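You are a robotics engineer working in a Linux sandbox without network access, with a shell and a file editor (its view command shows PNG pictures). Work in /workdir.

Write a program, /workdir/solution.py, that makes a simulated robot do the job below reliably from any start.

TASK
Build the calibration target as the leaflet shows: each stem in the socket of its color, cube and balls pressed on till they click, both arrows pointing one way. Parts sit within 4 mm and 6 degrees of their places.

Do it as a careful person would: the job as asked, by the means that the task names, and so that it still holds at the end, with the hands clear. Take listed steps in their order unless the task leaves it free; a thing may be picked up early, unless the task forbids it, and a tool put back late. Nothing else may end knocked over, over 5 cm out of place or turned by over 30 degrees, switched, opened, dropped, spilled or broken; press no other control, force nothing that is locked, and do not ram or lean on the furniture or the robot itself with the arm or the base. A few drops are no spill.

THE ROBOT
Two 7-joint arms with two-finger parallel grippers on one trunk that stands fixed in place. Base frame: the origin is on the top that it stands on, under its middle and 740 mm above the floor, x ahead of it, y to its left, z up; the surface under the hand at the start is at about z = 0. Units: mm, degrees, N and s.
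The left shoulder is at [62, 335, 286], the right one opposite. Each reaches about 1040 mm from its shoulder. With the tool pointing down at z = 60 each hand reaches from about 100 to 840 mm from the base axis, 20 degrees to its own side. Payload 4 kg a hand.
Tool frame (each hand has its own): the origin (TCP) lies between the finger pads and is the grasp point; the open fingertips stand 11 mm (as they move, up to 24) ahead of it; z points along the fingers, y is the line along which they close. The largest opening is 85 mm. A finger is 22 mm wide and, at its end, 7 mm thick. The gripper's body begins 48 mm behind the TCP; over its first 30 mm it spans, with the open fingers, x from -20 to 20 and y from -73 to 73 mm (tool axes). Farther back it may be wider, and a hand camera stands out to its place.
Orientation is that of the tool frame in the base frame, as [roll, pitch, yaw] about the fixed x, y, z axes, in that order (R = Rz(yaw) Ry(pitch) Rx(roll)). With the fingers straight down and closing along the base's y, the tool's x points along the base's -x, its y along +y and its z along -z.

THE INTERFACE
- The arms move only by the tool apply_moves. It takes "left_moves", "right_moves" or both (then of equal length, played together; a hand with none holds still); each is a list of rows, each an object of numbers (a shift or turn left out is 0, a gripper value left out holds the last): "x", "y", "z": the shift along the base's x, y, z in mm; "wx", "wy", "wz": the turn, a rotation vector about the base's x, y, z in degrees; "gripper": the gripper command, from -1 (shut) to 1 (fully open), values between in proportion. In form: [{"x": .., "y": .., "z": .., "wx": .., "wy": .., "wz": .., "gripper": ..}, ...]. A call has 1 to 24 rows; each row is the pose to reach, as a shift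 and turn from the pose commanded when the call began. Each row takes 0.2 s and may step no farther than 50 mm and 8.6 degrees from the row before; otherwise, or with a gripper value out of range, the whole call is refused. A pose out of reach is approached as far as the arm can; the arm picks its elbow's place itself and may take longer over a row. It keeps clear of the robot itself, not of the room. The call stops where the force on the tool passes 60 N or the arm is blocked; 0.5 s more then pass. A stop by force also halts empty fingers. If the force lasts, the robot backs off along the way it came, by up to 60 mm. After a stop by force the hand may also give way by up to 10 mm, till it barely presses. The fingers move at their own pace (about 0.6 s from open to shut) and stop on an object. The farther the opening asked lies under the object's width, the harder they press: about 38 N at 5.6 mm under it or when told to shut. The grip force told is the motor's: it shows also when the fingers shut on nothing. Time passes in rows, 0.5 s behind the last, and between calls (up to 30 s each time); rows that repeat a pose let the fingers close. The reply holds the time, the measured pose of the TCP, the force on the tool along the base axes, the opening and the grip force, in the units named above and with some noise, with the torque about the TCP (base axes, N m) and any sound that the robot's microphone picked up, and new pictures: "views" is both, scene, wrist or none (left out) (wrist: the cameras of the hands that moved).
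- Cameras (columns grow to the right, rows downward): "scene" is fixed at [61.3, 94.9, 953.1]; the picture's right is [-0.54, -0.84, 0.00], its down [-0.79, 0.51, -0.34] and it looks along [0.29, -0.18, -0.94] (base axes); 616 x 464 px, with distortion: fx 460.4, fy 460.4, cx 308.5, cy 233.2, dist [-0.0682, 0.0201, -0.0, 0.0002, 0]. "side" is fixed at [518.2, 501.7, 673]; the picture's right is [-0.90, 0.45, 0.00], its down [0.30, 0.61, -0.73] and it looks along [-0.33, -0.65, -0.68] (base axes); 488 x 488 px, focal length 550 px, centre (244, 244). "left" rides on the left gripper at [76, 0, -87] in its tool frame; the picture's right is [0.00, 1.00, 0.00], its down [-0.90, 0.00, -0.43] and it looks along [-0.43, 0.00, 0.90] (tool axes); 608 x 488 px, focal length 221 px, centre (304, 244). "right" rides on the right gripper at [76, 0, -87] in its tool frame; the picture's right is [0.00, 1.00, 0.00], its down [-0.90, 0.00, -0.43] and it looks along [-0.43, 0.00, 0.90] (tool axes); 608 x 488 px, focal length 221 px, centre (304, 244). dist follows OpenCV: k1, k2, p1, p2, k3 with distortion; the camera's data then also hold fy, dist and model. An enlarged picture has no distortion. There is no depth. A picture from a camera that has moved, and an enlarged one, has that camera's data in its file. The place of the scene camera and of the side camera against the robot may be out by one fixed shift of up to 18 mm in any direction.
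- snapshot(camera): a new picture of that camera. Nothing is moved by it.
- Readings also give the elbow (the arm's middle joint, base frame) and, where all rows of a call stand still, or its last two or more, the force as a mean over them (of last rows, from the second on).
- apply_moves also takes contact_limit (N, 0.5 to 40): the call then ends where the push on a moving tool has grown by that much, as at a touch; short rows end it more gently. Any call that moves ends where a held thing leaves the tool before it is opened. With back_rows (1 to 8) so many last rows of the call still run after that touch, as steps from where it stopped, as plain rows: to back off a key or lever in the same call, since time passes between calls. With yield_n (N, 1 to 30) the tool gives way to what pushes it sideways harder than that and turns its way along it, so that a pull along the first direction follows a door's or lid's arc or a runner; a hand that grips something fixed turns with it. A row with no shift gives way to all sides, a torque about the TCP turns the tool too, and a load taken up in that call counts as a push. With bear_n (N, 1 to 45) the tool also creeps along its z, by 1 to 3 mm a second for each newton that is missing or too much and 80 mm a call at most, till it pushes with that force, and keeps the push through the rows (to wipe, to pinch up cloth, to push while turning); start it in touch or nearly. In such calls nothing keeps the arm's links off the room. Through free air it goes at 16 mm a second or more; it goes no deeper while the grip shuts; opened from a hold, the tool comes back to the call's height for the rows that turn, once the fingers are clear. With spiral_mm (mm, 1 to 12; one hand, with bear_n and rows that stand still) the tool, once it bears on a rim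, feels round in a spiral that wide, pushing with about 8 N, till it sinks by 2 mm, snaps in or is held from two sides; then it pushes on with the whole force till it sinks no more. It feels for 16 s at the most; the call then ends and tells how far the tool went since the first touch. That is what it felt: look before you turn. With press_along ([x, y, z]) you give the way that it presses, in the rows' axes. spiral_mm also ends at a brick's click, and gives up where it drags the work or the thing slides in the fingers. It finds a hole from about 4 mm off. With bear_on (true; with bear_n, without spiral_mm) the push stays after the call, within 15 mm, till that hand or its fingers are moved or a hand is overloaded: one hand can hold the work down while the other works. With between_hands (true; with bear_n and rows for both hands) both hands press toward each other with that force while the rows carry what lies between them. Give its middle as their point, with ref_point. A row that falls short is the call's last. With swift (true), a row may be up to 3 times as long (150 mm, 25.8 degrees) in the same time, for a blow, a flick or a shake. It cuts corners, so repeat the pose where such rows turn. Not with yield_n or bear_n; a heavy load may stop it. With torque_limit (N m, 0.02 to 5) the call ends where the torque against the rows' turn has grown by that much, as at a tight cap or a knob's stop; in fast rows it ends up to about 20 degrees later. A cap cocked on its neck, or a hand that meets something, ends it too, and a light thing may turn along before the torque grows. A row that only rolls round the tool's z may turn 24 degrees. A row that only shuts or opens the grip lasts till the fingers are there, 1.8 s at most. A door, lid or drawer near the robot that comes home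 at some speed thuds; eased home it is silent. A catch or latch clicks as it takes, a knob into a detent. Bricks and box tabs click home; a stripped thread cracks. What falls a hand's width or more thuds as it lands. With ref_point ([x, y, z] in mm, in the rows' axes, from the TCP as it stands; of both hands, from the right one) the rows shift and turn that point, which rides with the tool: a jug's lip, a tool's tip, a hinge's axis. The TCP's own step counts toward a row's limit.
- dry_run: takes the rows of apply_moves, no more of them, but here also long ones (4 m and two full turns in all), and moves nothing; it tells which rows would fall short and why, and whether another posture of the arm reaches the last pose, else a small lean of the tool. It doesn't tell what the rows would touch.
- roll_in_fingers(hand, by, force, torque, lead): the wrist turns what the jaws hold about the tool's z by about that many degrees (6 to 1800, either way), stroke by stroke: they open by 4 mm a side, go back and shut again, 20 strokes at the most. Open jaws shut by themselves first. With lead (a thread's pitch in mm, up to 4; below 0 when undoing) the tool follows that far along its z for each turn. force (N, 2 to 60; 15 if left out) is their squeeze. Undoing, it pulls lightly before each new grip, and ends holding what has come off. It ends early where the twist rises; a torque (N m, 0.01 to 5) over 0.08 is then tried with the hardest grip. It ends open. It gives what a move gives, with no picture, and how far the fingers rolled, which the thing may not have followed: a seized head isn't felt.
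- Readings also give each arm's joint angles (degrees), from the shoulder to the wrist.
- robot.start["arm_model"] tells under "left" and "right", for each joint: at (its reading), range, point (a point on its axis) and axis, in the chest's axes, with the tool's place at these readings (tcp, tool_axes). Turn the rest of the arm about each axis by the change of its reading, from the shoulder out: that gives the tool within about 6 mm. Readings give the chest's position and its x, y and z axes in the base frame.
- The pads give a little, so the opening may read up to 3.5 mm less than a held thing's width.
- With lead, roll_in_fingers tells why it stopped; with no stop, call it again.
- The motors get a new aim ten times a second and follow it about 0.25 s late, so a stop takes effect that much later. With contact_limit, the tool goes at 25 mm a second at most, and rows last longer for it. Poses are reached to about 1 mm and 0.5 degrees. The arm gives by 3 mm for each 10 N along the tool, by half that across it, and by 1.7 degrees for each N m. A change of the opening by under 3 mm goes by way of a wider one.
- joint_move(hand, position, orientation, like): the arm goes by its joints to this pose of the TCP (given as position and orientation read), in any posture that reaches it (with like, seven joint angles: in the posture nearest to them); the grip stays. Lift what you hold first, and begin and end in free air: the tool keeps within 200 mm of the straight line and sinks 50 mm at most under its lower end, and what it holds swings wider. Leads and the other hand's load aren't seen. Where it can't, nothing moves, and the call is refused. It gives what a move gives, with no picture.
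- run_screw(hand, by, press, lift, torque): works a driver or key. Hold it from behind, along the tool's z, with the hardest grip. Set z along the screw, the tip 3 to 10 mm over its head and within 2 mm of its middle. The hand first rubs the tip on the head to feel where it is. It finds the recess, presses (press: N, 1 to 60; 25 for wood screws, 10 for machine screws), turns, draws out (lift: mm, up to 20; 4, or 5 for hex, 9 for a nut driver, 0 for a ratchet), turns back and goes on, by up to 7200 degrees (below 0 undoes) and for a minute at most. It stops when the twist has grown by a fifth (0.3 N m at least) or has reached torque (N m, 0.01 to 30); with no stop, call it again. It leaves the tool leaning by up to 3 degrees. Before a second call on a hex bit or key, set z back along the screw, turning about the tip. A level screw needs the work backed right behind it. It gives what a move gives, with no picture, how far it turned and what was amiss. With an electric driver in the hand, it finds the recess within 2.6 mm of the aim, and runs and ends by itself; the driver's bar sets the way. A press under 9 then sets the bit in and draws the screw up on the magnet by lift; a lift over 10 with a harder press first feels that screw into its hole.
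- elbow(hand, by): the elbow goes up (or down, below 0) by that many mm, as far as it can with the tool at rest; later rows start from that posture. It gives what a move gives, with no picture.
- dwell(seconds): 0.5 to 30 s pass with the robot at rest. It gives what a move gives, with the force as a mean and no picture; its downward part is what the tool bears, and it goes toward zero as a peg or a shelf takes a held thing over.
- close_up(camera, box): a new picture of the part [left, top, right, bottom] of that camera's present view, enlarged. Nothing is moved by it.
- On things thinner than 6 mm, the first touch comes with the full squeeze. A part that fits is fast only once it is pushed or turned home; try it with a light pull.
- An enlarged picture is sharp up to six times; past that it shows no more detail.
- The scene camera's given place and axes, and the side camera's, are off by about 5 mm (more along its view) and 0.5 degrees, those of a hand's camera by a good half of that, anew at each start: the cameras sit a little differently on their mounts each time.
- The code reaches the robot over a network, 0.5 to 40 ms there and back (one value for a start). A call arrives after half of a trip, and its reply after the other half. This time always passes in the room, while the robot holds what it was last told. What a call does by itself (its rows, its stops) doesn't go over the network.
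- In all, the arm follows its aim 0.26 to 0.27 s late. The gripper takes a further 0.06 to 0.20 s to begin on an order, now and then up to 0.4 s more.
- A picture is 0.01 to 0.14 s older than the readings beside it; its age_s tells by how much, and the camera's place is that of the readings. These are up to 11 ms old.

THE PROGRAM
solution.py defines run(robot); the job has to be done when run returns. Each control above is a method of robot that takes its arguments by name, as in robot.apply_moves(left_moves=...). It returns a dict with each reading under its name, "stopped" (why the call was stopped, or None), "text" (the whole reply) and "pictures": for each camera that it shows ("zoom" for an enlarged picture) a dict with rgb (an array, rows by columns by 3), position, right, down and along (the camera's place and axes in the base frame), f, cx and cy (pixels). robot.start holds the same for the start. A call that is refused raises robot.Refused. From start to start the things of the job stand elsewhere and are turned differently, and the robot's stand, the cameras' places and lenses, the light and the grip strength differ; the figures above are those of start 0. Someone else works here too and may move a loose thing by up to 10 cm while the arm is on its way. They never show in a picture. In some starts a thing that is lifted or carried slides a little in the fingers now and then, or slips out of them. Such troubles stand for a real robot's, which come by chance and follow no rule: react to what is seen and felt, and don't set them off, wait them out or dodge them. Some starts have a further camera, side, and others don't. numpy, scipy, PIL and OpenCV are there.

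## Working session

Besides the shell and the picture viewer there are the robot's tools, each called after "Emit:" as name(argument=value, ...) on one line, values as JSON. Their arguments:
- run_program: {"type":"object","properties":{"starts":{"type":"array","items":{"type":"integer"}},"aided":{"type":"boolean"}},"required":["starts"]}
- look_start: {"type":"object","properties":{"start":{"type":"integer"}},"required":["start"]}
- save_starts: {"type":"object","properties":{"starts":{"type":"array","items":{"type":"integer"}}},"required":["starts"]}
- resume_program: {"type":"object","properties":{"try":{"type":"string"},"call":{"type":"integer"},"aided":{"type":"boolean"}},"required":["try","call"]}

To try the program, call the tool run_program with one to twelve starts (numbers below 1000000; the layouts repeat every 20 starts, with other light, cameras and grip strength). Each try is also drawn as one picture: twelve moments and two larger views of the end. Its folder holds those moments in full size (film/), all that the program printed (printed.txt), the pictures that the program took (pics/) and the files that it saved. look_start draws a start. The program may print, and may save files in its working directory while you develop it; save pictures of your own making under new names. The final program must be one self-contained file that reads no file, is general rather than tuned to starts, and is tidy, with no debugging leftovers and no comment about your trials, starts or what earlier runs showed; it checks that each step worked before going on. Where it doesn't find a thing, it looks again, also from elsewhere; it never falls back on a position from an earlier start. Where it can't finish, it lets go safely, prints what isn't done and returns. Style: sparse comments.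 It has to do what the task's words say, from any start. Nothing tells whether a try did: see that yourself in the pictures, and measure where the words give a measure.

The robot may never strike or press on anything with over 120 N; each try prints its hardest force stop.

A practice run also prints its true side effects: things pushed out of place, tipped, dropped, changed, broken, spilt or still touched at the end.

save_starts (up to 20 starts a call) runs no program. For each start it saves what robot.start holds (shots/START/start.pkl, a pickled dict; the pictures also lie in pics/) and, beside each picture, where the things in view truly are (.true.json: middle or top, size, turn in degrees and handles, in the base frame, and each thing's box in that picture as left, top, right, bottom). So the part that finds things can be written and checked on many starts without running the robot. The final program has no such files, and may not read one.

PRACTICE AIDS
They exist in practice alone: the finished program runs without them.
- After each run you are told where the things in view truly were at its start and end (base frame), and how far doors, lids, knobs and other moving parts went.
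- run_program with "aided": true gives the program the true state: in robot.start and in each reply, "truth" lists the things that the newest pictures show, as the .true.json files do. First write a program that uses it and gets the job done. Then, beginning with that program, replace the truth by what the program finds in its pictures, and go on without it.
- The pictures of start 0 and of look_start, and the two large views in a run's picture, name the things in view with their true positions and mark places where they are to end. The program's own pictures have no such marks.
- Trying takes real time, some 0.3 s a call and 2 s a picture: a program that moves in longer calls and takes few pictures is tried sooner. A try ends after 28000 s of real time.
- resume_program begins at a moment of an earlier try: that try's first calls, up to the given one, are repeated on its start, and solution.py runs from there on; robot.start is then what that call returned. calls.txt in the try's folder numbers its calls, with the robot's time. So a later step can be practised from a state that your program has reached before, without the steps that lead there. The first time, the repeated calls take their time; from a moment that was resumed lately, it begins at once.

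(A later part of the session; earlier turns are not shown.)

```bash
cd /workdir/dev; cat src/15_find.py src/20_arm.py
```

```text
# ---------------------------------------------------------------- finding things on the table

CELL, TALLEST = 2.5, 270
GRID = np.stack(np.meshgrid(np.arange(-250, 850, CELL), np.arange(-750, 750, CELL), indexing="ij"), -1)
TABLE_TINT = (0.07, 0.17)
HUES = {"red": (0.88, 0.48, 0.12), "yellow": (0.2, 0.98, 0.3),
        "green": (-0.9, 0.44, 0.1), "blue": (-0.44, -0.9, 0.15)}


def ramp(values, low, high):
    return np.clip((values - low) / (high - low), 0, 1).astype(np.float32)


def on_level(points, z):
    return np.concatenate([points[..., :2], np.full_like(points[..., :1], z)], -1)


def round_mean(layer, inner, outer):
    steps = CELL * np.arange(-int(outer / CELL), int(outer / CELL) + 1)
    radius = np.hypot(*np.meshgrid(steps, steps))
    kernel = ((radius >= inner) & (radius <= outer)).astype(np.float32)
    return cv2.filter2D(layer, -1, kernel / kernel.sum())


def tints(view):
    """Light, redness and warmth of each pixel, on a log scale."""
    red, green, blue = np.log(view.smooth + 8).transpose(2, 0, 1)
    return (red + green + blue) / 3, red - green, (red + green) / 2 - blue


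def coloured(view, name):
    """How surely each pixel has that colour, the camera's cast taken out."""
    redness, warmth = (tint - cast for tint, cast in zip(tints(view)[1:], view.cast))
    x, y, floor = HUES[name]
    return ramp(x * redness + y * warmth - 2 * np.abs(x * warmth - y * redness), floor, floor + 0.25)


class Overview:
    """A wide picture, read for colours and laid out over the table."""

    def __init__(self, view):
        self.view = view
        light, redness, warmth = tints(view)
        pixels = view.project(on_level(GRID[100:300:2, 120:480:2], 0))
        samples = view.sample(pixels[view.inside(pixels)], np.dstack([light, redness, warmth]))
        samples = samples[samples[:, 0] > np.percentile(samples[:, 0], 90) - 0.7]
        levels = np.arange(-0.15, 0.6, 0.01)
        counts = np.array([(np.abs(samples[:, 2] - level) < 0.02).sum() for level in levels])
        level = levels[np.nonzero(counts >= 0.35 * counts.max())[0][-1]]
        bare = np.median(samples[np.abs(samples[:, 2] - level + 0.01) < 0.04], 0)
        view.cast = bare[1:] - TABLE_TINT
        self.light, self.coolness = light - bare[0], bare[2] - warmth
        self.table = ramp(np.hypot(self.coolness, redness - bare[1]), 0.075, 0.05) * ramp(self.light, -1.1, -0.9)
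        self.ground = np.zeros(GRID.shape[:2], np.float32)
        self.unexplained = np.ones(light.shape, np.float32)

    def discount(self, base, columns):
        """Lets the base count as bare ground and blanks the things in those columns."""
        self.ground = np.float32(np.linalg.norm(GRID - base[:2, 3], axis=-1) < DISC_RADIUS + 8)
        for x, y, radius, top in columns:
            point = np.array([x, y, top])
            cv2.circle(self.unexplained, self.view.project(point).round().astype(int).tolist(),
                       int(min(radius * self.view.scale(point), 99)) + 3, 0, -1)

    def layer(self, image, z, grid=GRID):
        pixels = self.view.project(on_level(grid, z))
        return self.view.sample(pixels, image) * self.view.inside(pixels)

    def bare_around(self, z, inner, outer):
        return round_mean(np.maximum(self.layer(self.table, z), self.ground), inner, outer)

    def slight(self, z):
        """Where there is nothing as large as the leaflet."""
        return round_mean(np.float32(self.bare_around(z, 0, 55) < 0.01), 0, 52) <= 0.002

    @property
    def cool(self):
        return ramp(self.coolness, 0.04, 0.11) * ramp(self.coolness, 0.3, 0.24) * self.unexplained


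def peaks(score, least, apart=28.0, count=8):
    """Grid indices of the highest separate peaks."""
    score, found = score.copy(), []
    while len(found) < count and score.max() > least:
        found.append(np.unravel_index(score.argmax(), score.shape))
        score[np.linalg.norm(GRID - GRID[found[-1]], axis=-1) < apart] = 0
    return found


def agreed(scores):
    """Sums the cameras' scores, allowing for their small errors."""
    return sum(0.5 * score + 0.5 * round_mean(cv2.dilate(score, np.ones((7, 7))), 0, 6) for score in scores)


def find_base(overviews):
    best, found = 1.8, None
    for overview in overviews:
        layers = {name: round_mean(overview.layer(coloured(overview.view, name), SOCKET_TOP), 0, 9)
                  for name in SOCKETS}
        for yaw in range(0, 360, 4):
            score = 0
            for name, socket in SOCKETS.items():
                cells = np.round(apply(turn(z=yaw), (*socket, 0))[:2] / CELL).astype(int)
                score = score + np.roll(np.minimum(1.5 * layers[name], 0.9 + 0.1 * layers[name]), -cells, (0, 1))
            if score.max() > best:
                best, found = score.max(), flat(GRID[np.unravel_index(score.argmax(), score.shape)], yaw)
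    return found


def find_cubes(overviews):
    """Poses of code faces on the table; the turn is known to a quarter only."""
    steps = CELL / 3 * np.arange(-34, 35)
    x, y = np.meshgrid(steps, steps, indexing="ij")
    yaws, scores = np.arange(0, 90, 7.5), []
    layers = [(overview.layer(np.exp(overview.light), CUBE_SIDE), ramp(overview.bare_around(20, 35, 50), 0.2, 0.6))
              for overview in overviews]
    for yaw in np.radians(yaws):
        size = np.maximum(abs(x * math.cos(yaw) + y * math.sin(yaw)), abs(y * math.cos(yaw) - x * math.sin(yaw)))
        margin, frame = (cv2.resize(np.float32((size > low) & (size < high)), (23, 23), interpolation=cv2.INTER_AREA)
                         for low, high in ((15, 19), (10, 13)))
        views = []
        for layer, free in layers:
            means = [cv2.filter2D(layer, -1, part / part.sum()) for part in (margin, frame)]
            spread = cv2.filter2D(layer ** 2, -1, margin / margin.sum()) - means[0] ** 2
            views.append(free * ramp(means[0] - means[1] - np.sqrt(np.maximum(spread, 0)), 0.05, 0.6))
        scores.append(agreed(views))
    scores = np.array(scores)
    return [flat(GRID[at], yaws[scores[:, at[0], at[1]].argmax()]) for at in peaks(scores.max(0), 0.25, 50.0)]


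def find_stems(overviews, colour):
    length, scores = STEM_LENGTH[colour], []
    foot = HOLDER_TOP - FOOT_LENGTH
    for overview in overviews:
        image = coloured(overview.view, colour) * overview.unexplained
        body = np.mean([overview.layer(image, z) for z in np.linspace(HOLDER_TOP + 4, foot + length - 12, 5)], 0)
        scores.append(overview.slight(HOLDER_TOP) * ramp(round_mean(body, 0, 4) - round_mean(body, 12, 16), 0.15, 0.8))
    return [flat(GRID[at], z=foot) for at in peaks(agreed(scores), 0.25, 45.0)]


def find_fallen_stems(overviews, colour):
    layers = [overview.layer(coloured(overview.view, colour) * overview.unexplained, 12) * overview.slight(12)
              for overview in overviews]
    reach = STEM_LENGTH[colour] / 2
    score = sum(round_mean(layer, 0, reach) + round_mean(layer, 0, reach / 2) / 2 for layer in layers) * reach / 10
    return [slanted((*GRID[at], 12), 0, 90) @ shift(z=-reach) for at in peaks(score, 0.2, 70.0, 4)]


def find_balls(overviews):
    scores = [ramp(round_mean(overview.layer(overview.cool * ramp(overview.light, -0.9, -0.6), BALL_MIDDLE), 0, 10), 0.45, 0.9)
              * ramp(overview.bare_around(BALL_MIDDLE, 17, 24), 0.5, 0.85) * (1 - overview.ground)
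              for overview in overviews]
    return [flat(GRID[at]) for at in peaks(agreed(scores), 0.55, 24.0)]


def find_fallen_balls(overviews):
    scores = []
    for overview in overviews:
        layer = overview.layer(overview.cool * np.exp(np.minimum(overview.light, 0)), BALL_MIDDLE)
        around = np.sqrt(np.maximum(round_mean(layer ** 2, 16, 22), 0))
        scores.append(overview.slight(BALL_MIDDLE) * ramp(round_mean(layer, 0, 9) - around, 0.05, 0.45))
    return [flat(GRID[at]) for at in peaks(agreed(scores), 0.3, 24.0)]


def look_up(layer, points):
    cells = np.round((np.asarray(points)[..., :2] - GRID[0, 0]) / CELL).astype(int)
    return layer[tuple(np.clip(cells, 0, np.array(layer.shape) - 1).T)]


def bare_table(overviews):
    return np.max([overview.layer(overview.table, 0) for overview in overviews], 0)


def table_depth(overviews):
    """How far each place lies inside the table's edge, where there may be a wall."""
    _, patches = cv2.connectedComponents(np.uint8(round_mean(bare_table(overviews), 0, 15) > 0.9))
    largest = patches == np.bincount(patches[patches > 0], minlength=1).argmax()
    table = cv2.fillConvexPoly(np.zeros(largest.shape, np.uint8), cv2.convexHull(cv2.findNonZero(np.uint8(largest))), 1)
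    return CELL * cv2.distanceTransform(table, cv2.DIST_L2, 5)


def clutter(overviews):
    """Columns (x, y, radius, top) that enclose whatever no picture shows to be free."""
    grid = GRID[::6, ::6]
    solid, top = np.ones(grid.shape[:2], bool), np.zeros(grid.shape[:2])
    for z in range(5, TALLEST, 15):
        for overview in overviews:
            solid &= overview.layer(overview.table, z, grid) < 0.5
        top[solid] = z + 5
    return np.c_[grid[top > 0], np.full((top > 0).sum(), 10.0), top[top > 0]]


# ---------------------------------------------------------------- the arms

CAMERA_AXES = Rotation.from_matrix([[0, -0.9028, -0.4301], [1, 0, 0], [0, -0.4301, 0.9028]]).as_matrix()
CAMERA_MOUNT = pose((76.3, 0, -86.7), CAMERA_AXES)
ROW_KEYS = ("x", "y", "z", "wx", "wy", "wz")
FULL_WIDTH, WRIST_LENGTH = 85.0, 309.5
PARK_POSTURE = [-8, 7, 0, 86, 0, 87, 99]


def block(*ranges):
    return list(product(*(np.linspace(low, high, math.ceil((high - low) / 14) + 1) for low, high in ranges)))


# Palm, camera, the two boxes on the wrist and the wrist itself.
HAND_BODY = np.vstack([block((-20, 20), (-60, 60), (-78, -48)), block((63, 97), (-17, 17), (-116, -82)),
                       block((-55, -36), (-18, 18), (-120, -80)), block((40, 75), (-45, 45), (-160, -140)),
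                       *(ring(z * Z, 38.0 if z > -150 else 45.0, 0, 18)[:, :3] for z in range(-98, -300, -15))])


def hand_points(width):
    """Points on a hand with that opening, in the tool frame; the eight of the fingertips come first."""
    inner, tip = width / 2, math.sqrt(57 ** 2 - ((width - 12) / 2) ** 2) - 32.7
    corners = [(11, inner, tip), (11, inner + 7, tip), (11, inner + 14, 5), (18, inner + 30, -20),
               (18, inner / 2 + 48, -45), (20, 70, -68)]
    return np.vstack([[(a * x, b * y, z) for x, y, z in corners for a in (1, -1) for b in (1, -1)], HAND_BODY])


def twist_between(start, end):
    """The turn about the vertical that brings start nearest to end."""
    _, _, z, w = Rotation.from_matrix(end[:3, :3] @ start[:3, :3].T).as_quat()
    return wrap(2 * math.degrees(math.atan2(z, w)))


def blend(start, end, share, twist):
    rest = difference(start, turn(z=-twist) @ end)[3:]
    axes = (turn(z=share * twist) @ turn(*share * rest) @ start)[:3, :3]
    return pose(start[:3, 3] + share * (end[:3, 3] - start[:3, 3]), axes)


def glide(start, end, speed, twist):
    """Row poses that ease in and out; speed is in mm per row."""
    angle = abs(twist) + gap(start, turn(z=-twist) @ end)[1]
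    length = max(gap(start, end)[0] / speed, angle / 8.3)
    steps = [0.5, 0.4, 0.12] if length > 0.3 else [1.0]
    while sum(steps) < length:
        steps.insert(1, 1.0)
    return [blend(start, end, share, twist) for share in np.cumsum(steps) / sum(steps)]


def raised(frame, z):
    return shift(z=max(0.0, z - frame[2, 3])) @ frame


class Arm:
    def __init__(self, robot, name, readings, over_table):
        self.robot, self.name, self.readings = robot, name, readings
        self.side = 1 if name == "left" else -1
        chest = pose(readings["chest position"], np.array(readings["chest axes"]).T)
        self.shoulder = apply(chest, robot.start["arm_model"][name]["point"][1])
        self.park = over_table(hand_pose((420, 380 * self.side, 380), -90 * self.side))
        self.mount = CAMERA_MOUNT
        self.cast = Overview(View(robot.start["pictures"][name])).view.cast
        self.aim = self.pose
        self.sounds = []

    @property
    def pose(self):
        axes = Rotation.from_euler("xyz", self.readings[f"{self.name}_orientation"], degrees=True).as_matrix()
        return pose(self.readings[f"{self.name}_position"], axes)

    @property
    def width(self):
        return float(self.readings[f"{self.name}_width"])

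    def to_wrist(self, tool):
        return apply(tool, -WRIST_LENGTH * Z) - self.shoulder

    def wind(self, tool):
        """Roughly the angle of the last joint."""
        return wrap(heading(tool[:3, 0]) - heading(self.to_wrist(tool)))

    def twist(self, start, end):
        """The turn about the vertical that keeps the last joint off its ends."""
        shortest = twist_between(start, end)
        swing = wrap(heading(self.to_wrist(end)) - heading(self.to_wrist(start)))
        if abs(shortest) < 15 and abs(swing) < 15:
            return shortest
        return shortest + 360 * round((self.wind(end) - self.wind(start) + swing - shortest) / 360)

    def strain(self, tool):
        """A cost that grows as the hand leans and as the arm nears its limits."""
        reach, wind, tilt = np.linalg.norm(self.to_wrist(tool)), abs(self.wind(tool)), 180 - lean(tool)
        if not 248 < reach < 728 or wind > 160 or tilt > 62:
            return math.inf
        return (max(0, 290 - reach, reach - 620) / 4) ** 2 + (max(0, wind - 60) / 6) ** 2 + tilt * (8 + tilt / 5)

    def take(self, reply):
        self.readings.update(reply)
        for line in reply["text"].lower().splitlines():
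            if line.startswith("heard"):
                self.sounds += re.findall("snap|click|pop", line)

    @property
    def popped(self):
        return self.sounds[-1:] == ["pop"]

    def rows(self, poses, width=None):
        grip = {} if width is None else {"gripper": float(np.clip(2 * width / FULL_WIDTH - 1, -1, 1))}
        rows, spin = [], np.zeros(3)
        for frame in poses:
            step = difference(self.aim, frame)
            # A turn past half a round must go on the same way.
            step[3:] = spin = min(step[3:], step[3:] - 360 * unit(step[3:]), key=lambda way: np.linalg.norm(way - spin))
            rows.append(dict(zip(ROW_KEYS, step.tolist()), **grip))
        return {f"{self.name}_moves": rows}

    def play(self, poses, width=None, **options):
        """One call; gives why it was stopped, if it was."""
        self.take(self.robot.apply_moves(**self.rows(poses, width), **options))
        distance, angle = gap(poses[-1], self.pose)
        self.aim = poses[-1] if distance < 1.8 and angle < 1.0 and not self.readings["stopped"] else self.pose
        return self.readings["stopped"]

    def move(self, target, speed=45.0, width=None, **options):
        for _ in range(5):
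            poses = glide(self.aim, target, speed, self.twist(self.aim, target))
            poses = poses if len(poses) <= 24 else poses[:16]
            if self.play(poses, width, **options):
                raise Trouble(f"the {self.name} arm was stopped: {self.readings['stopped']}")
            distance, angle = gap(target, self.pose)
            if distance < 2.5 and angle < 1.5:
                return
            if "out of reach" in self.readings["text"] and max(gap(poses[-1], self.pose)) > 4:
                break
        raise Trouble(f"the {self.name} arm falls short")

    def settle(self, target):
        """Takes out what is left of the error across the way down."""
        for _ in range(3):
            error = difference(self.pose, target)[:3]
            if np.hypot(*error[:2]) > 0.5:
                self.play([pose(0.6 * error) @ self.aim] * 2)

    def push(self, depth, force):
        """Slowly down until the push has grown by that force."""
        drops = np.linspace(0, depth, min(24, int(depth / 1.5) + 1) + 1)[1:]
        return self.play([shift(z=-drop) @ self.aim for drop in drops], contact_limit=force)

    def can_follow(self, waypoints):
        poses, start = [], self.aim
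        for end in waypoints:
            twist = self.twist(start, end)
            count = int(abs(twist) / 70) + 1
            poses += [blend(start, end, (k + 1) / count, twist) for k in range(count)]
            start = end
        try:
            return "fall short" not in self.robot.dry_run(**self.rows(poses))["text"]
        except self.robot.Refused:
            return False

    def swing_to_park(self):
        """Goes by the joints, which also brings the arm into its usual posture."""
        with suppress(Trouble):
            self.move(raised(self.aim, self.park[2, 3]))
        angles = Rotation.from_matrix(self.park[:3, :3]).as_euler("xyz", degrees=True)
        with suppress(self.robot.Refused):
            self.take(self.robot.joint_move(hand=self.name, position=self.park[:3, 3].tolist(),
                                            orientation=angles.tolist(), like=PARK_POSTURE))
            self.aim = self.pose

    @property
    def parked(self):
        return gap(self.pose, self.park)[0] < 10

    @property
    def wound_up(self):
        return max(np.abs(self.readings[f"{self.name}_joint angles"][:5:2])) > 115

    def grip(self, width):
        self.play([self.aim] * 2, width)

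    def look(self, point=None, radius=0.0):
        """A picture of the hand's camera, enlarged around the point if one is given."""
        if point is None:
            picture = self.robot.snapshot(camera=self.name)["pictures"][self.name]
        else:
            wide = View(self.robot.start["pictures"][self.name], self.pose @ self.mount)
            half = np.maximum(1.15 * radius * wide.scale(point), wide.size / 12)
            middle = wide.project(point)
            box = np.r_[np.clip(middle - half, 0, wide.size - 40), np.clip(middle + half, 40, wide.size)]
            picture = self.robot.close_up(camera=self.name, box=box.round().astype(int).tolist())["pictures"]["zoom"]
        tool = pose(self.pose[:3, 3], View.given_frame(picture)[:3, :3] @ CAMERA_AXES.T)
        return View(picture, tool @ self.mount, self.cast)
```

```bash
cd /workdir/dev; cat src/30_parts.py; sed -n 1,260p src/40_job.py
```

```text
# ---------------------------------------------------------------- the parts

PITCHES = (0, 12, -12, 22, -22, 33, -33, 45, -45)


class Part:
    """A part is gripped at the height hold, which then lies depth ahead of the TCP; it sinks in by stroke."""

    spins = range(0, 360, 15)
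    clicks = stands = True
    lying_slant, least_support = 90.0, 0.5

    def __init__(self, name, seat):
        self.name, self.seat = name, seat
        self.pose = self.home = self.arm = self.held = self.gripped = None
        self.failed_grasps = []
        self.doubtful = self.done = False

    @property
    def opening(self):
        return self.width + (12 if self.doubtful else 23)

    @property
    def give(self):
        """How far closing fingers may shift and turn it."""
        return np.minimum(self.slack, 0.6) if lean(self.pose) < UPRIGHT else (0.6, 0.6, 0.2, 0.3, 0.3, 1.0)

    def take(self, arm, frame, home):
        self.arm, self.held, self.gripped, self.home = arm, inverse(arm.pose) @ frame, arm.width, home

    def middle(self, frame):
        return apply(frame, self.height / 2 * Z)

    def spine(self):
        return np.linspace(0, self.height, int(self.height / 14) + 2)[:, None] * Z

    def columns(self):
        points = apply(self.pose, self.spine())
        tops = points[:, 2] + self.radius * (lean(self.pose) > 30)
        return np.c_[points[:, :2], np.full(len(points), self.radius), tops]

    def hull(self):
        """Points on the part's outside."""
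        return np.vstack([self.spine() + self.radius * side for side in (X, Y, -X, -Y)])

    def headings(self, frame, _loosely):
        return range(0, 360, 15) if lean(frame) < UPRIGHT else heading(frame[:3, 2]) + np.array([0, 180])

    def holds(self, _loosely):
        return [self.hold]

    def grasps(self, frame, loosely=False):
        """Hand poses round the part in that pose; a loose grasp need only serve to move it."""
        tips = hand_points(self.width)[:8]
        for hold, yaw, pitch in product(self.holds(loosely), self.headings(frame, loosely), PITCHES):
            point = apply(frame, hold * Z)
            floor = frame[2, 3] + 2.5 if lean(frame) < UPRIGHT else point[2] - self.width / 2 + 1.5
            tool = hand_pose(point, yaw, pitch) @ shift(z=-self.depth)
            yield shift(z=max(0, floor - apply(tool, tips)[:, 2].min())) @ tool

    def lying(self, point, yaw):
        return slanted((*point, self.width / 2), yaw, self.lying_slant) @ shift(z=-self.hold)

    def attitudes(self, place):
        return [place]

    def resting(self, view, guess):
        """The upright pose near the guess that fits the picture best, and its support."""
        return search([view], self.shown, self.attitudes(guess), self.slack, 6, 2, self.hold * Z)

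    def shown(self, eye):
        return self.outline(eye)

    def recognise(self, views, spot, seat):
        """The pose near the spot, in any attitude, that fits the pictures best, and its support."""
        guesses, fits = self.guesses(views, spot, seat), []
        for guess in (likeliest(views, self.outline, guesses, 0.6, 12) if guesses else []) + [seat]:
            outline = self.shown if lean(guess) < UPRIGHT else self.outline
            frame, support = locate(views, outline, guess, (2, 2, 2, 4, 4, 4), 2.0, pose(apply(guess, self.hold * Z)))
            fits.append((support, frame, outline))
        _, frame, outline = max(fits, key=lambda found: found[0])
        return frame, np.median([share_on_edges(view, outline, frame) for view in views])

    def close_up(self, arm, frame):
        return arm.look(apply(frame, 0.6 * self.height * Z), max(self.view_radius, 0.45 * self.height))


class Cube(Part):
    width = height = CUBE_SIDE
    radius, hold, depth, stroke = 26.0, 20.0, 12.0, PEG_TOP - POST_TOP
    spins, seat_view = (0,), 95
    slack, play, view_radius = (3, 3, 0, 0, 0, 5), (0.5, 0.5, 3, 1, 1, 2), 40
    outline = staticmethod(cube_outline)
    find = find_fallen = staticmethod(find_cubes)

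    def __init__(self):
        super().__init__("cube", shift(z=POST_TOP))

    def headings(self, frame, _loosely):
        axis = min(frame[:3, :3].T, key=lambda direction: abs(direction[2]))
        return heading(axis) + np.arange(0, 360, 90)

    def attitudes(self, place):
        return [place @ turn(z=yaw) for yaw in range(0, 360, 90)]

    def resting(self, view, guess):
        frame, support = super().resting(view, guess)
        return frame, min(support, share_on_edges(view, lambda eye: CUBE_ARROW, frame @ shift(z=CUBE_SIDE + 0.3)))

    def guesses(self, views, spot, _seat):
        """Poses it may have near the spot: first its upper face is found."""
        heights = [spot[2] + self.hold] + [floor + CUBE_SIDE for floor in FLOORS[:2]]
        faces = [flat(spot, yaw, z) for z in heights for yaw in range(0, 90, 10)]
        face, _ = search(views, lambda eye: CODE_SQUARE, faces, (3, 3, 5, 10, 10, 5), 16, 4)
        return [face @ shift(z=-self.hold) @ pose(axes=axes) @ shift(z=-self.hold)
                for axes in Rotation.create_group("O").as_matrix()]


class Stem(Part):
    width, radius, depth, stroke = 2 * STEM_RADIUS, STEM_RADIUS, 4.5, FOOT_LENGTH
    clicks, stands, seat_view = False, False, 50
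    slack, play, view_radius = (3, 3, 0, 0.5, 0.5, 0), (0.5, 0.5, 2, 0.4, 0.4, 0), 35

    def __init__(self, colour):
        super().__init__(f"{colour} stem", shift(*SOCKETS[colour], SOCKET_TOP - FOOT_LENGTH))
        self.colour, self.height = colour, STEM_LENGTH[colour]
        self.hold = self.height - 22.5

    def outline(self, eye):
        return stem_outline(self.height, eye)

    def shown(self, eye):
        return stem_outline(self.height, eye, FOOT_LENGTH + 1)

    def find(self, overviews):
        return find_stems(overviews, self.colour)

    def find_fallen(self, overviews):
        return find_fallen_stems(overviews, self.colour)

    def holds(self, loosely):
        return np.arange(self.hold, FOOT_LENGTH + 10, -15) if loosely else [self.hold]

    def guesses(self, views, spot, seat):
        """Poses it may have near the spot, along the line of points that all views show in its colour."""
        steps = np.arange(-100, 100, 2.0)
        points = np.stack(np.meshgrid(spot[0] + steps, spot[1] + steps, np.arange(-8, 140, 2.0)), -1)
        points = points.reshape(len(steps) ** 2, -1, 3)
        votes = np.min([view.sample(view.project(points), coloured(view, self.colour)) for view in views], 0)
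        in_socket = (np.linalg.norm(points[..., :2] - seat[:2, 3], axis=-1) < 18) & (points[..., 2] < SOCKET_TOP + 12)
        points = points[(votes > 0.5) & ~in_socket]
        if len(points) < 20:
            return []
        pairs = np.random.default_rng(0).choice(points, (200, 2))
        lines = [np.linalg.norm(np.cross(points - a, unit(b - a + 1e-6)), axis=1) for a, b in pairs]
        body = points[max(lines, key=lambda off: (off < 4).sum()) < 13]
        middle = body.mean(0)
        axis = np.linalg.svd(body - middle, full_matrices=False)[2][0]
        rough = [slanted(middle, heading(axis) + yaw, slant_of(axis) + slant)
                 for yaw, slant in product((0, -6, 6), (0, -8, 8, -16, 16))]
        rough += [slanted((*middle[:2], floor + STEM_RADIUS), heading(axis), 90) for floor in FLOORS]
        half = (self.height - FOOT_LENGTH - PIN_LENGTH) / 2 - 3
        frame, _ = search(views, lambda eye: flanks(eye, STEM_RADIUS, -half, half, 24), rough, (3, 3, 5, 5, 5, 5), 2, 2)
        middle, axis = frame[:3, 3], frame[:3, 2]
        return [slanted(middle, heading(way), slant_of(way)) @ shift(z=along - self.height / 2)
                for way in (axis, -axis) for along in np.arange(-45, 45.1, 1.5)]


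class Ball(Part):
    width, height = 2 * BALL_RADIUS, BALL_MIDDLE + BALL_RADIUS
    radius, hold, depth, stroke = BALL_RADIUS, BALL_MIDDLE, 9.0, PIN_LENGTH
    slack, play, view_radius = (3, 3, 0, 0, 0, 0), (0.7, 0.7, 3, 1, 1, 0), 28
    seat_view, lying_slant, least_support = 32, 78.5, 0.55
    outline = staticmethod(ball_outline)
    find = staticmethod(find_balls)
    find_fallen = staticmethod(find_fallen_balls)

    def __init__(self, stem):
        super().__init__(f"ball on the {stem.name}", stem.seat @ shift(z=stem.height - PIN_LENGTH))
        self.stem = stem

    def headings(self, frame, loosely):
        swerves = np.array([0, 15, -15, 30, -30] if loosely else [0])
        return np.add.outer(swerves, super().headings(frame, loosely)).ravel()

    def guesses(self, views, spot, _seat):
        """Poses it may have near the spot: first its sphere is found."""
        heights = [spot[2] + 3] + [floor + rise for floor in FLOORS for rise in (BALL_RADIUS, BALL_MIDDLE)]
        steps = np.arange(-30, 30.1, 1.5)
        middle = find_sphere(views, np.array(list(product(spot[0] + steps, spot[1] + steps, heights))))
        middle, _ = locate(views, partial(sphere_outline, middle=0 * Z), pose(middle), (1, 1, 3, 0, 0, 0), 1.5)
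        standing = min(abs(middle[2, 3] - BALL_MIDDLE - floor) for floor in FLOORS) < 2
        attitudes = [(0, 0)] * int(standing) + list(product(range(0, 360, 10), (45, self.lying_slant, 110)))
        return [slanted(middle[:3, 3], yaw, slant) @ shift(z=-BALL_MIDDLE) for yaw, slant in attitudes]


def overlaps(points, columns):
    """For each point and column: how far the point lies inside the column's side and under its top."""
    low, high = points[:, :2].min(0) - 50, points[:, :2].max(0) + 50
    reach = np.linalg.norm(np.clip(columns[:, :2], low, high) - columns[:, :2], axis=1)
    near = columns[reach < columns[:, 2]]
    side = near[:, 2] - np.hypot(points[:, :1] - near[:, 0], points[:, 1:2] - near[:, 1])
    return side, near[:, 3] - points[:, 2:]


def intrusion(points, columns):
    """How deep each of a hand's points lies in the columns; all but the fingertips keep off the table too."""
    depth = np.minimum(*overlaps(points, columns)).max(1, initial=-99)
    depth[8:] = np.maximum(depth[8:], 5 - points[8:, 2])
    return depth


def crowding(depth):
    return (np.clip(np.sort(depth)[-8:] + 12, 0, 40) ** 2).sum() / 4


def headroom(points, columns, margin=18.0):
    """How far the points have to rise to clear the columns."""
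    side, under = overlaps(points, columns)
    return max(under[side > -margin].max(initial=-99), -points[:, 2].min())


# ---------------------------------------------------------------- the job

VANTAGES = [(390, 170, 0), (300, 70, -20), (420, 330, 50), (350, 20, -70), (260, 60, 50), (480, 170, 0)]
FEELERS = [(0, 0), (0, 0), (1.2, 0), (-1.2, 0), (0, 1.2), (0, -1.2)]
SPARE_PLACES = list(product(range(170, 520, 60), range(-360, 361, 60)))
ATTEMPTS = 18


def spun(frame, spins):
    return [frame @ turn(z=spin) for spin in spins]


def alike(arm, grasp, others):
    """Whether any of the other pairs of arm and grasp is about the same."""
    return any(arm is other and gap(grasp, frame)[0] < 25 and gap(grasp, frame)[1] < 20 for other, frame in others)


class Job:
    def __init__(self, robot):
        self.robot = robot
        readings = dict(robot.start)
        self.table = table_depth([Overview(View(readings["pictures"][name])) for name in ("scene", "left", "right")])
        self.arms = [Arm(robot, name, readings, self.over_table) for name in ("left", "right")]
        self.stems = [Stem(colour) for colour in STEM_LENGTH]
        self.parts = [Cube(), *self.stems, *map(Ball, reversed(self.stems))]
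        self.base = None
        self.clutter = self.body = np.zeros((0, 4))
        self.vantages = cycle(VANTAGES)
        self.mistaken = []
        self.once_bare = None
        self.survey_due, self.fallen = True, False

    # Getting about

    def over_table(self, tool):
        """Draws a pose toward the trunk until the hand is clear of any wall at the table's edge."""
        for share in np.arange(1, 0.7, -0.02):
            point = share * tool[:2, 3]
            if look_up(self.table, point) > 105:
                break
        return pose((*point, tool[2, 3]), tool[:3, :3])

    def clear_of_walls(self, points):
        return (look_up(self.table, points[points[:, 0] > 150]) > 0).all()

    def base_columns(self):
        """The disc, the peg and the sockets."""
        x, y = self.base[:2, 3]
        sockets = [(*apply(self.base, (*at, 0))[:2], SOCKET_RADIUS, SOCKET_TOP) for at in SOCKETS.values()]
        return np.array([(x, y, DISC_RADIUS, DISC_TOP), (x, y, 10, PEG_TOP), *sockets])

    def things(self, but=None):
        columns = [part.columns() for part in self.parts if part is not but and part.pose is not None and not part.arm]
        return np.vstack([np.zeros((0, 4)) if self.base is None else self.base_columns(), *columns])

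    def obstacles(self):
        return np.vstack([self.clutter, self.things()])

    def extent(self, arm):
        """Points on the hand and on what it holds, in the tool frame."""
        loads = [apply(part.held, part.hull()) for part in self.parts if part.arm is arm]
        return np.vstack([hand_points(min(arm.width, FULL_WIDTH)), *loads])

    def safe_height(self, arm, points, start, end):
        columns, twist, height = self.obstacles(), arm.twist(start, end), 0.0
        for share in np.linspace(0, 1, int(gap(start, end)[0] / 20 + abs(twist) / 15) + 2):
            tool = blend(start, end, share, twist)
            height = max(height, tool[2, 3] + headroom(apply(tool, points), columns, 25.0) + 22)
        return height

    def detours(self, arm, start, end):
        """Places to go by, for turning the hand away from the robot's body."""
        leave, enter = ([shift(x=250 - frame[0, 3]) @ frame] * int(frame[0, 3] < 230) for frame in (start, end))
        hub = [self.over_table(hand_pose((400, 120 * arm.side, 0), -30 * arm.side))]
        yield []
        yield from filter(None, (enter, leave, leave and enter and leave + enter, hub, leave + hub + enter))

    def route(self, arm, target, above=0.0, before=(), points=None):
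        """Waypoints over everything to above the target, from where the arm can go down to it."""
        start = before[-1] if before else arm.aim
        points = self.extent(arm) if points is None else points
        for detour in self.detours(arm, start, target):
            way = [start]
            for stop in detour + [shift(z=above) @ target]:
                height = self.safe_height(arm, points, way[-1], stop)
                way += [raised(way[-1], height)] * int(height > way[-1][2, 3] + 1) + [raised(stop, height)]
            indoors = all(self.clear_of_walls(apply(stop, points)) for stop in detour + [target])
            if indoors and arm.can_follow([*before, *way[1:], target]):
                return way[1:]
        return None

    def follow(self, arm, way, width=None):
        for frame in way:
            if max(gap(arm.aim, frame)) > 1.5:
                arm.move(frame, width=width)

    def travel(self, arm, target):
        self.make_room(arm)
        way = self.route(arm, target)
        if way is None:
            raise Trouble(f"the {arm.name} arm finds no way")
        self.follow(arm, way + [target])

    def make_room(self, arm=None):
        """Parks every arm but that one."""
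        for other in self.arms * 2:
            if other is not arm and not other.parked:
                with suppress(Trouble):
                    self.follow(other, self.route(other, other.park) or [])
                if not other.parked or other.wound_up:
                    other.swing_to_park()

    def lower(self, arm, target):
        """Straight down; near anything the arm goes slowly and stops at a touch."""
        room = headroom(apply(target, self.extent(arm)), self.obstacles()) + 6
        if arm.aim[2, 3] > target[2, 3] + room + 10:
            arm.move(shift(z=max(room, 0)) @ target, 30.0)
        else:
            self.follow(arm, [raised(target, arm.aim[2, 3])])
        if room > 0:
            arm.move(target, 5.0, contact_limit=7)

    # Finding things

    def survey(self, wanted=None):
        """Looks over the table, from other places each time."""
        self.make_room()
        overviews = [Overview(View(self.robot.snapshot(camera="scene")["pictures"]["scene"]))]
        x, y, yaw = next(self.vantages)
        for arm in self.arms:
            with suppress(Trouble):
                self.travel(arm, self.over_table(hand_pose((x, y * arm.side, 370), yaw * arm.side)))
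                overviews.append(Overview(arm.look()))
        seen = [find_base([overview]) for overview in overviews]
        if seen[0] is not None and any(frame is not None for frame in seen[1:]):
            offset = np.mean([frame[:3, 3] for frame in seen[1:] if frame is not None], 0) - seen[0][:3, 3]
            overviews[0].view.frame = pose(np.clip(offset, -25, 25)) @ overviews[0].view.frame
        base = find_base(overviews)
        if base is not None and (self.base is None or gap(base, self.base)[0] > 10 or gap(base, self.base)[1] > 8):
            self.set_base(base)
        if self.base is None:
            raise Trouble("the base is not seen")
        built = np.vstack([self.base_columns()[1:]] + [part.columns() for part in self.parts if part.done])
        for overview in overviews:
            overview.discount(self.base, built)
        self.assign(overviews, wanted)
        self.map_clutter(overviews)
        self.survey_due = False

    def assign(self, overviews, wanted):
        """Gives each loose part a place; the wanted one is also sought as if it had fallen."""
        loose = [part for part in self.parts if not part.done and not part.arm]
        former, taken = [part.pose for part in loose], []
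        for part, place in zip(loose, former):
            found = [(frame, False) for frame in part.find(overviews)]
            found += [(frame, True) for frame in part.find_fallen(overviews)] if part is wanted else []
            found = [(frame, doubtful) for frame, doubtful in found if look_up(self.table, part.middle(frame)) > 60
                     and all(gap(frame, other)[0] > 20 for other in taken)]
            part.pose, part.doubtful = min(found, default=(None, False), key=lambda entry: (
                self.unlikeliness(part.middle(entry[0])), place is not None and gap(entry[0], place)[0] > 25))
            taken += [part.pose] if part.pose is not None else []
        if not self.fallen:
            self.once_bare = np.maximum(bare_table(overviews), overviews[0].ground)
            for frame in taken:
                self.once_bare[np.linalg.norm(GRID - frame[:2, 3], axis=-1) < 22] = 1
            self.once_bare = round_mean(self.once_bare, 0, 10)

    def unlikeliness(self, spot):
        """What was there before anything fell is hardly a fallen part."""
        misses = sum(np.hypot(*(spot - other)[:2]) < 25 for other in self.mistaken)
        return misses + 1.5 * (self.fallen and look_up(self.once_bare, spot) < 0.85)

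    def map_clutter(self, overviews):
        columns = clutter(overviews)
        known = [(part.pose, 42) for part in self.parts if part.pose is not None and not (part.arm or part.doubtful)]
        for frame, radius in known + [(self.base, DISC_RADIUS + 15)]:
            near = np.linalg.norm(columns[:, :2] - frame[:2, 3], axis=1) < radius
            columns[near, 3] = np.minimum(columns[near, 3], HOLDER_TOP if 3 < frame[2, 3] < 10 else 0)
        # The arms keep clear of the robot's own body by themselves.
        trunk = np.array([(-30, 0)] + [arm.shoulder[:2] for arm in self.arms])
        own = np.linalg.norm(columns[:, None, :2] - trunk, axis=-1).min(1) < 105
        self.body = columns[own & (columns[:, 3] > CUBE_SIDE)] + (0, 0, 8, 0)
        columns[own, 3] = np.minimum(columns[own, 3], CUBE_SIDE)
        self.clutter = columns[columns[:, 3] > 0]

    def give_up_place(self, part, why):
        self.mistaken.append(part.middle(part.pose))
        part.pose = None
        raise Trouble(why)

    def set_base(self, base):
        for part in self.parts:
            if part.done:
                part.pose = base @ inverse(self.base) @ part.pose
        self.base = base

    def base_outline(self, eye):
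        return base_outline(eye, [stem.colour for stem in self.stems if not stem.done])

    def calibrate(self, arm):
        """Finds how the hand's camera sits, from three looks at the base."""
        views = []
        bearing = heading(self.base[:3, 3] - arm.shoulder)
        for wind, back, height in ((85, 60, 190), (0, 0, 135), (-85, 30, 150)):
            self.travel(arm, hand_pose(self.base[:3, 3] + height * Z, bearing + wind * arm.side) @ shift(x=-back))
            if not views:
                self.check_base(arm, 5.0)
            views.append(arm.look(self.base[:3, 3] + 20 * Z, 105))

        def place(values, view):
            return view.frame @ inverse(view.frame @ nudge(values[:6])) @ self.base @ flat(values[6:8], values[8])

        def misses(values):
            return np.ravel([view.project(apply(place(values, view), corners)) - view.project(apply(frame, corners))
                             for view, frame in zip(views, seen)])

        corners = np.c_[list(SOCKETS.values()), [SOCKET_TOP] * 4]
        seen = [search([view], self.base_outline, [self.base], (5, 5, 5, 0, 0, 3), 18, 3)[0] for view in views]
        spread = np.array([5, 5, 5, 0.6, 0.6, 0.6, 10, 10, 5])
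        values, support = fit(views, self.base_outline, place, spread, 2.0, solve(misses, 0 * spread, spread, 1e3, 1))
        if support < 0.7:
            raise Trouble("the base is not seen clearly")
        arm.mount = arm.mount @ nudge(values[:6])
        self.set_base(self.base @ flat(values[6:8], values[8]))

    def check_base(self, arm, reach=3.0):
        """Updates the base from where the hand is; gives whether it has stayed in its place."""
        view, spread = arm.look(), (5, 5, 0, 0, 0, 3)
        base, support = locate([view], self.base_outline, self.base, spread, reach)
        guess = find_base([Overview(view)]) if support < 0.6 else None
        if guess is not None:
            base, support = max((base, support), locate([view], self.base_outline, guess, spread, 5.0),
                                key=lambda found: found[1])
        if support < 0.3:
            self.survey_due = True
            if lean(view.frame) < 130:  # so flat a look shows too little
                return True
            raise Trouble("the base is not where it was")
        stayed = max(gap(base, self.base)) < 5
        self.set_base(base)
        return stayed

    def inspect(self, arm, part):
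        """Finds an upright part again from close by."""
        view, expected = arm.look(), part.pose
        overview = Overview(view)
        overview.discount(self.base, self.base_columns()[1:])
        found = sorted(part.find([overview]), key=lambda frame: gap(frame, expected)[0])
        for guess in sorted(found[:3] + [expected], key=lambda frame: gap(frame, expected)[0] > 25):
            frame, support = part.resting(view, guess)
            if support > 0.45 and gap(frame, expected)[0] < 150:
                frame, support = part.resting(part.close_up(arm, frame), frame)
            if support > 0.72 and gap(frame, expected)[0] < 25:
                part.pose = frame
                return
            if support > 0.72 and gap(frame, expected)[0] < 150:
                self.give_up_place(part, "it is not where it was")
        part.doubtful = True
        raise Trouble("it is not seen standing where it was expected")
```

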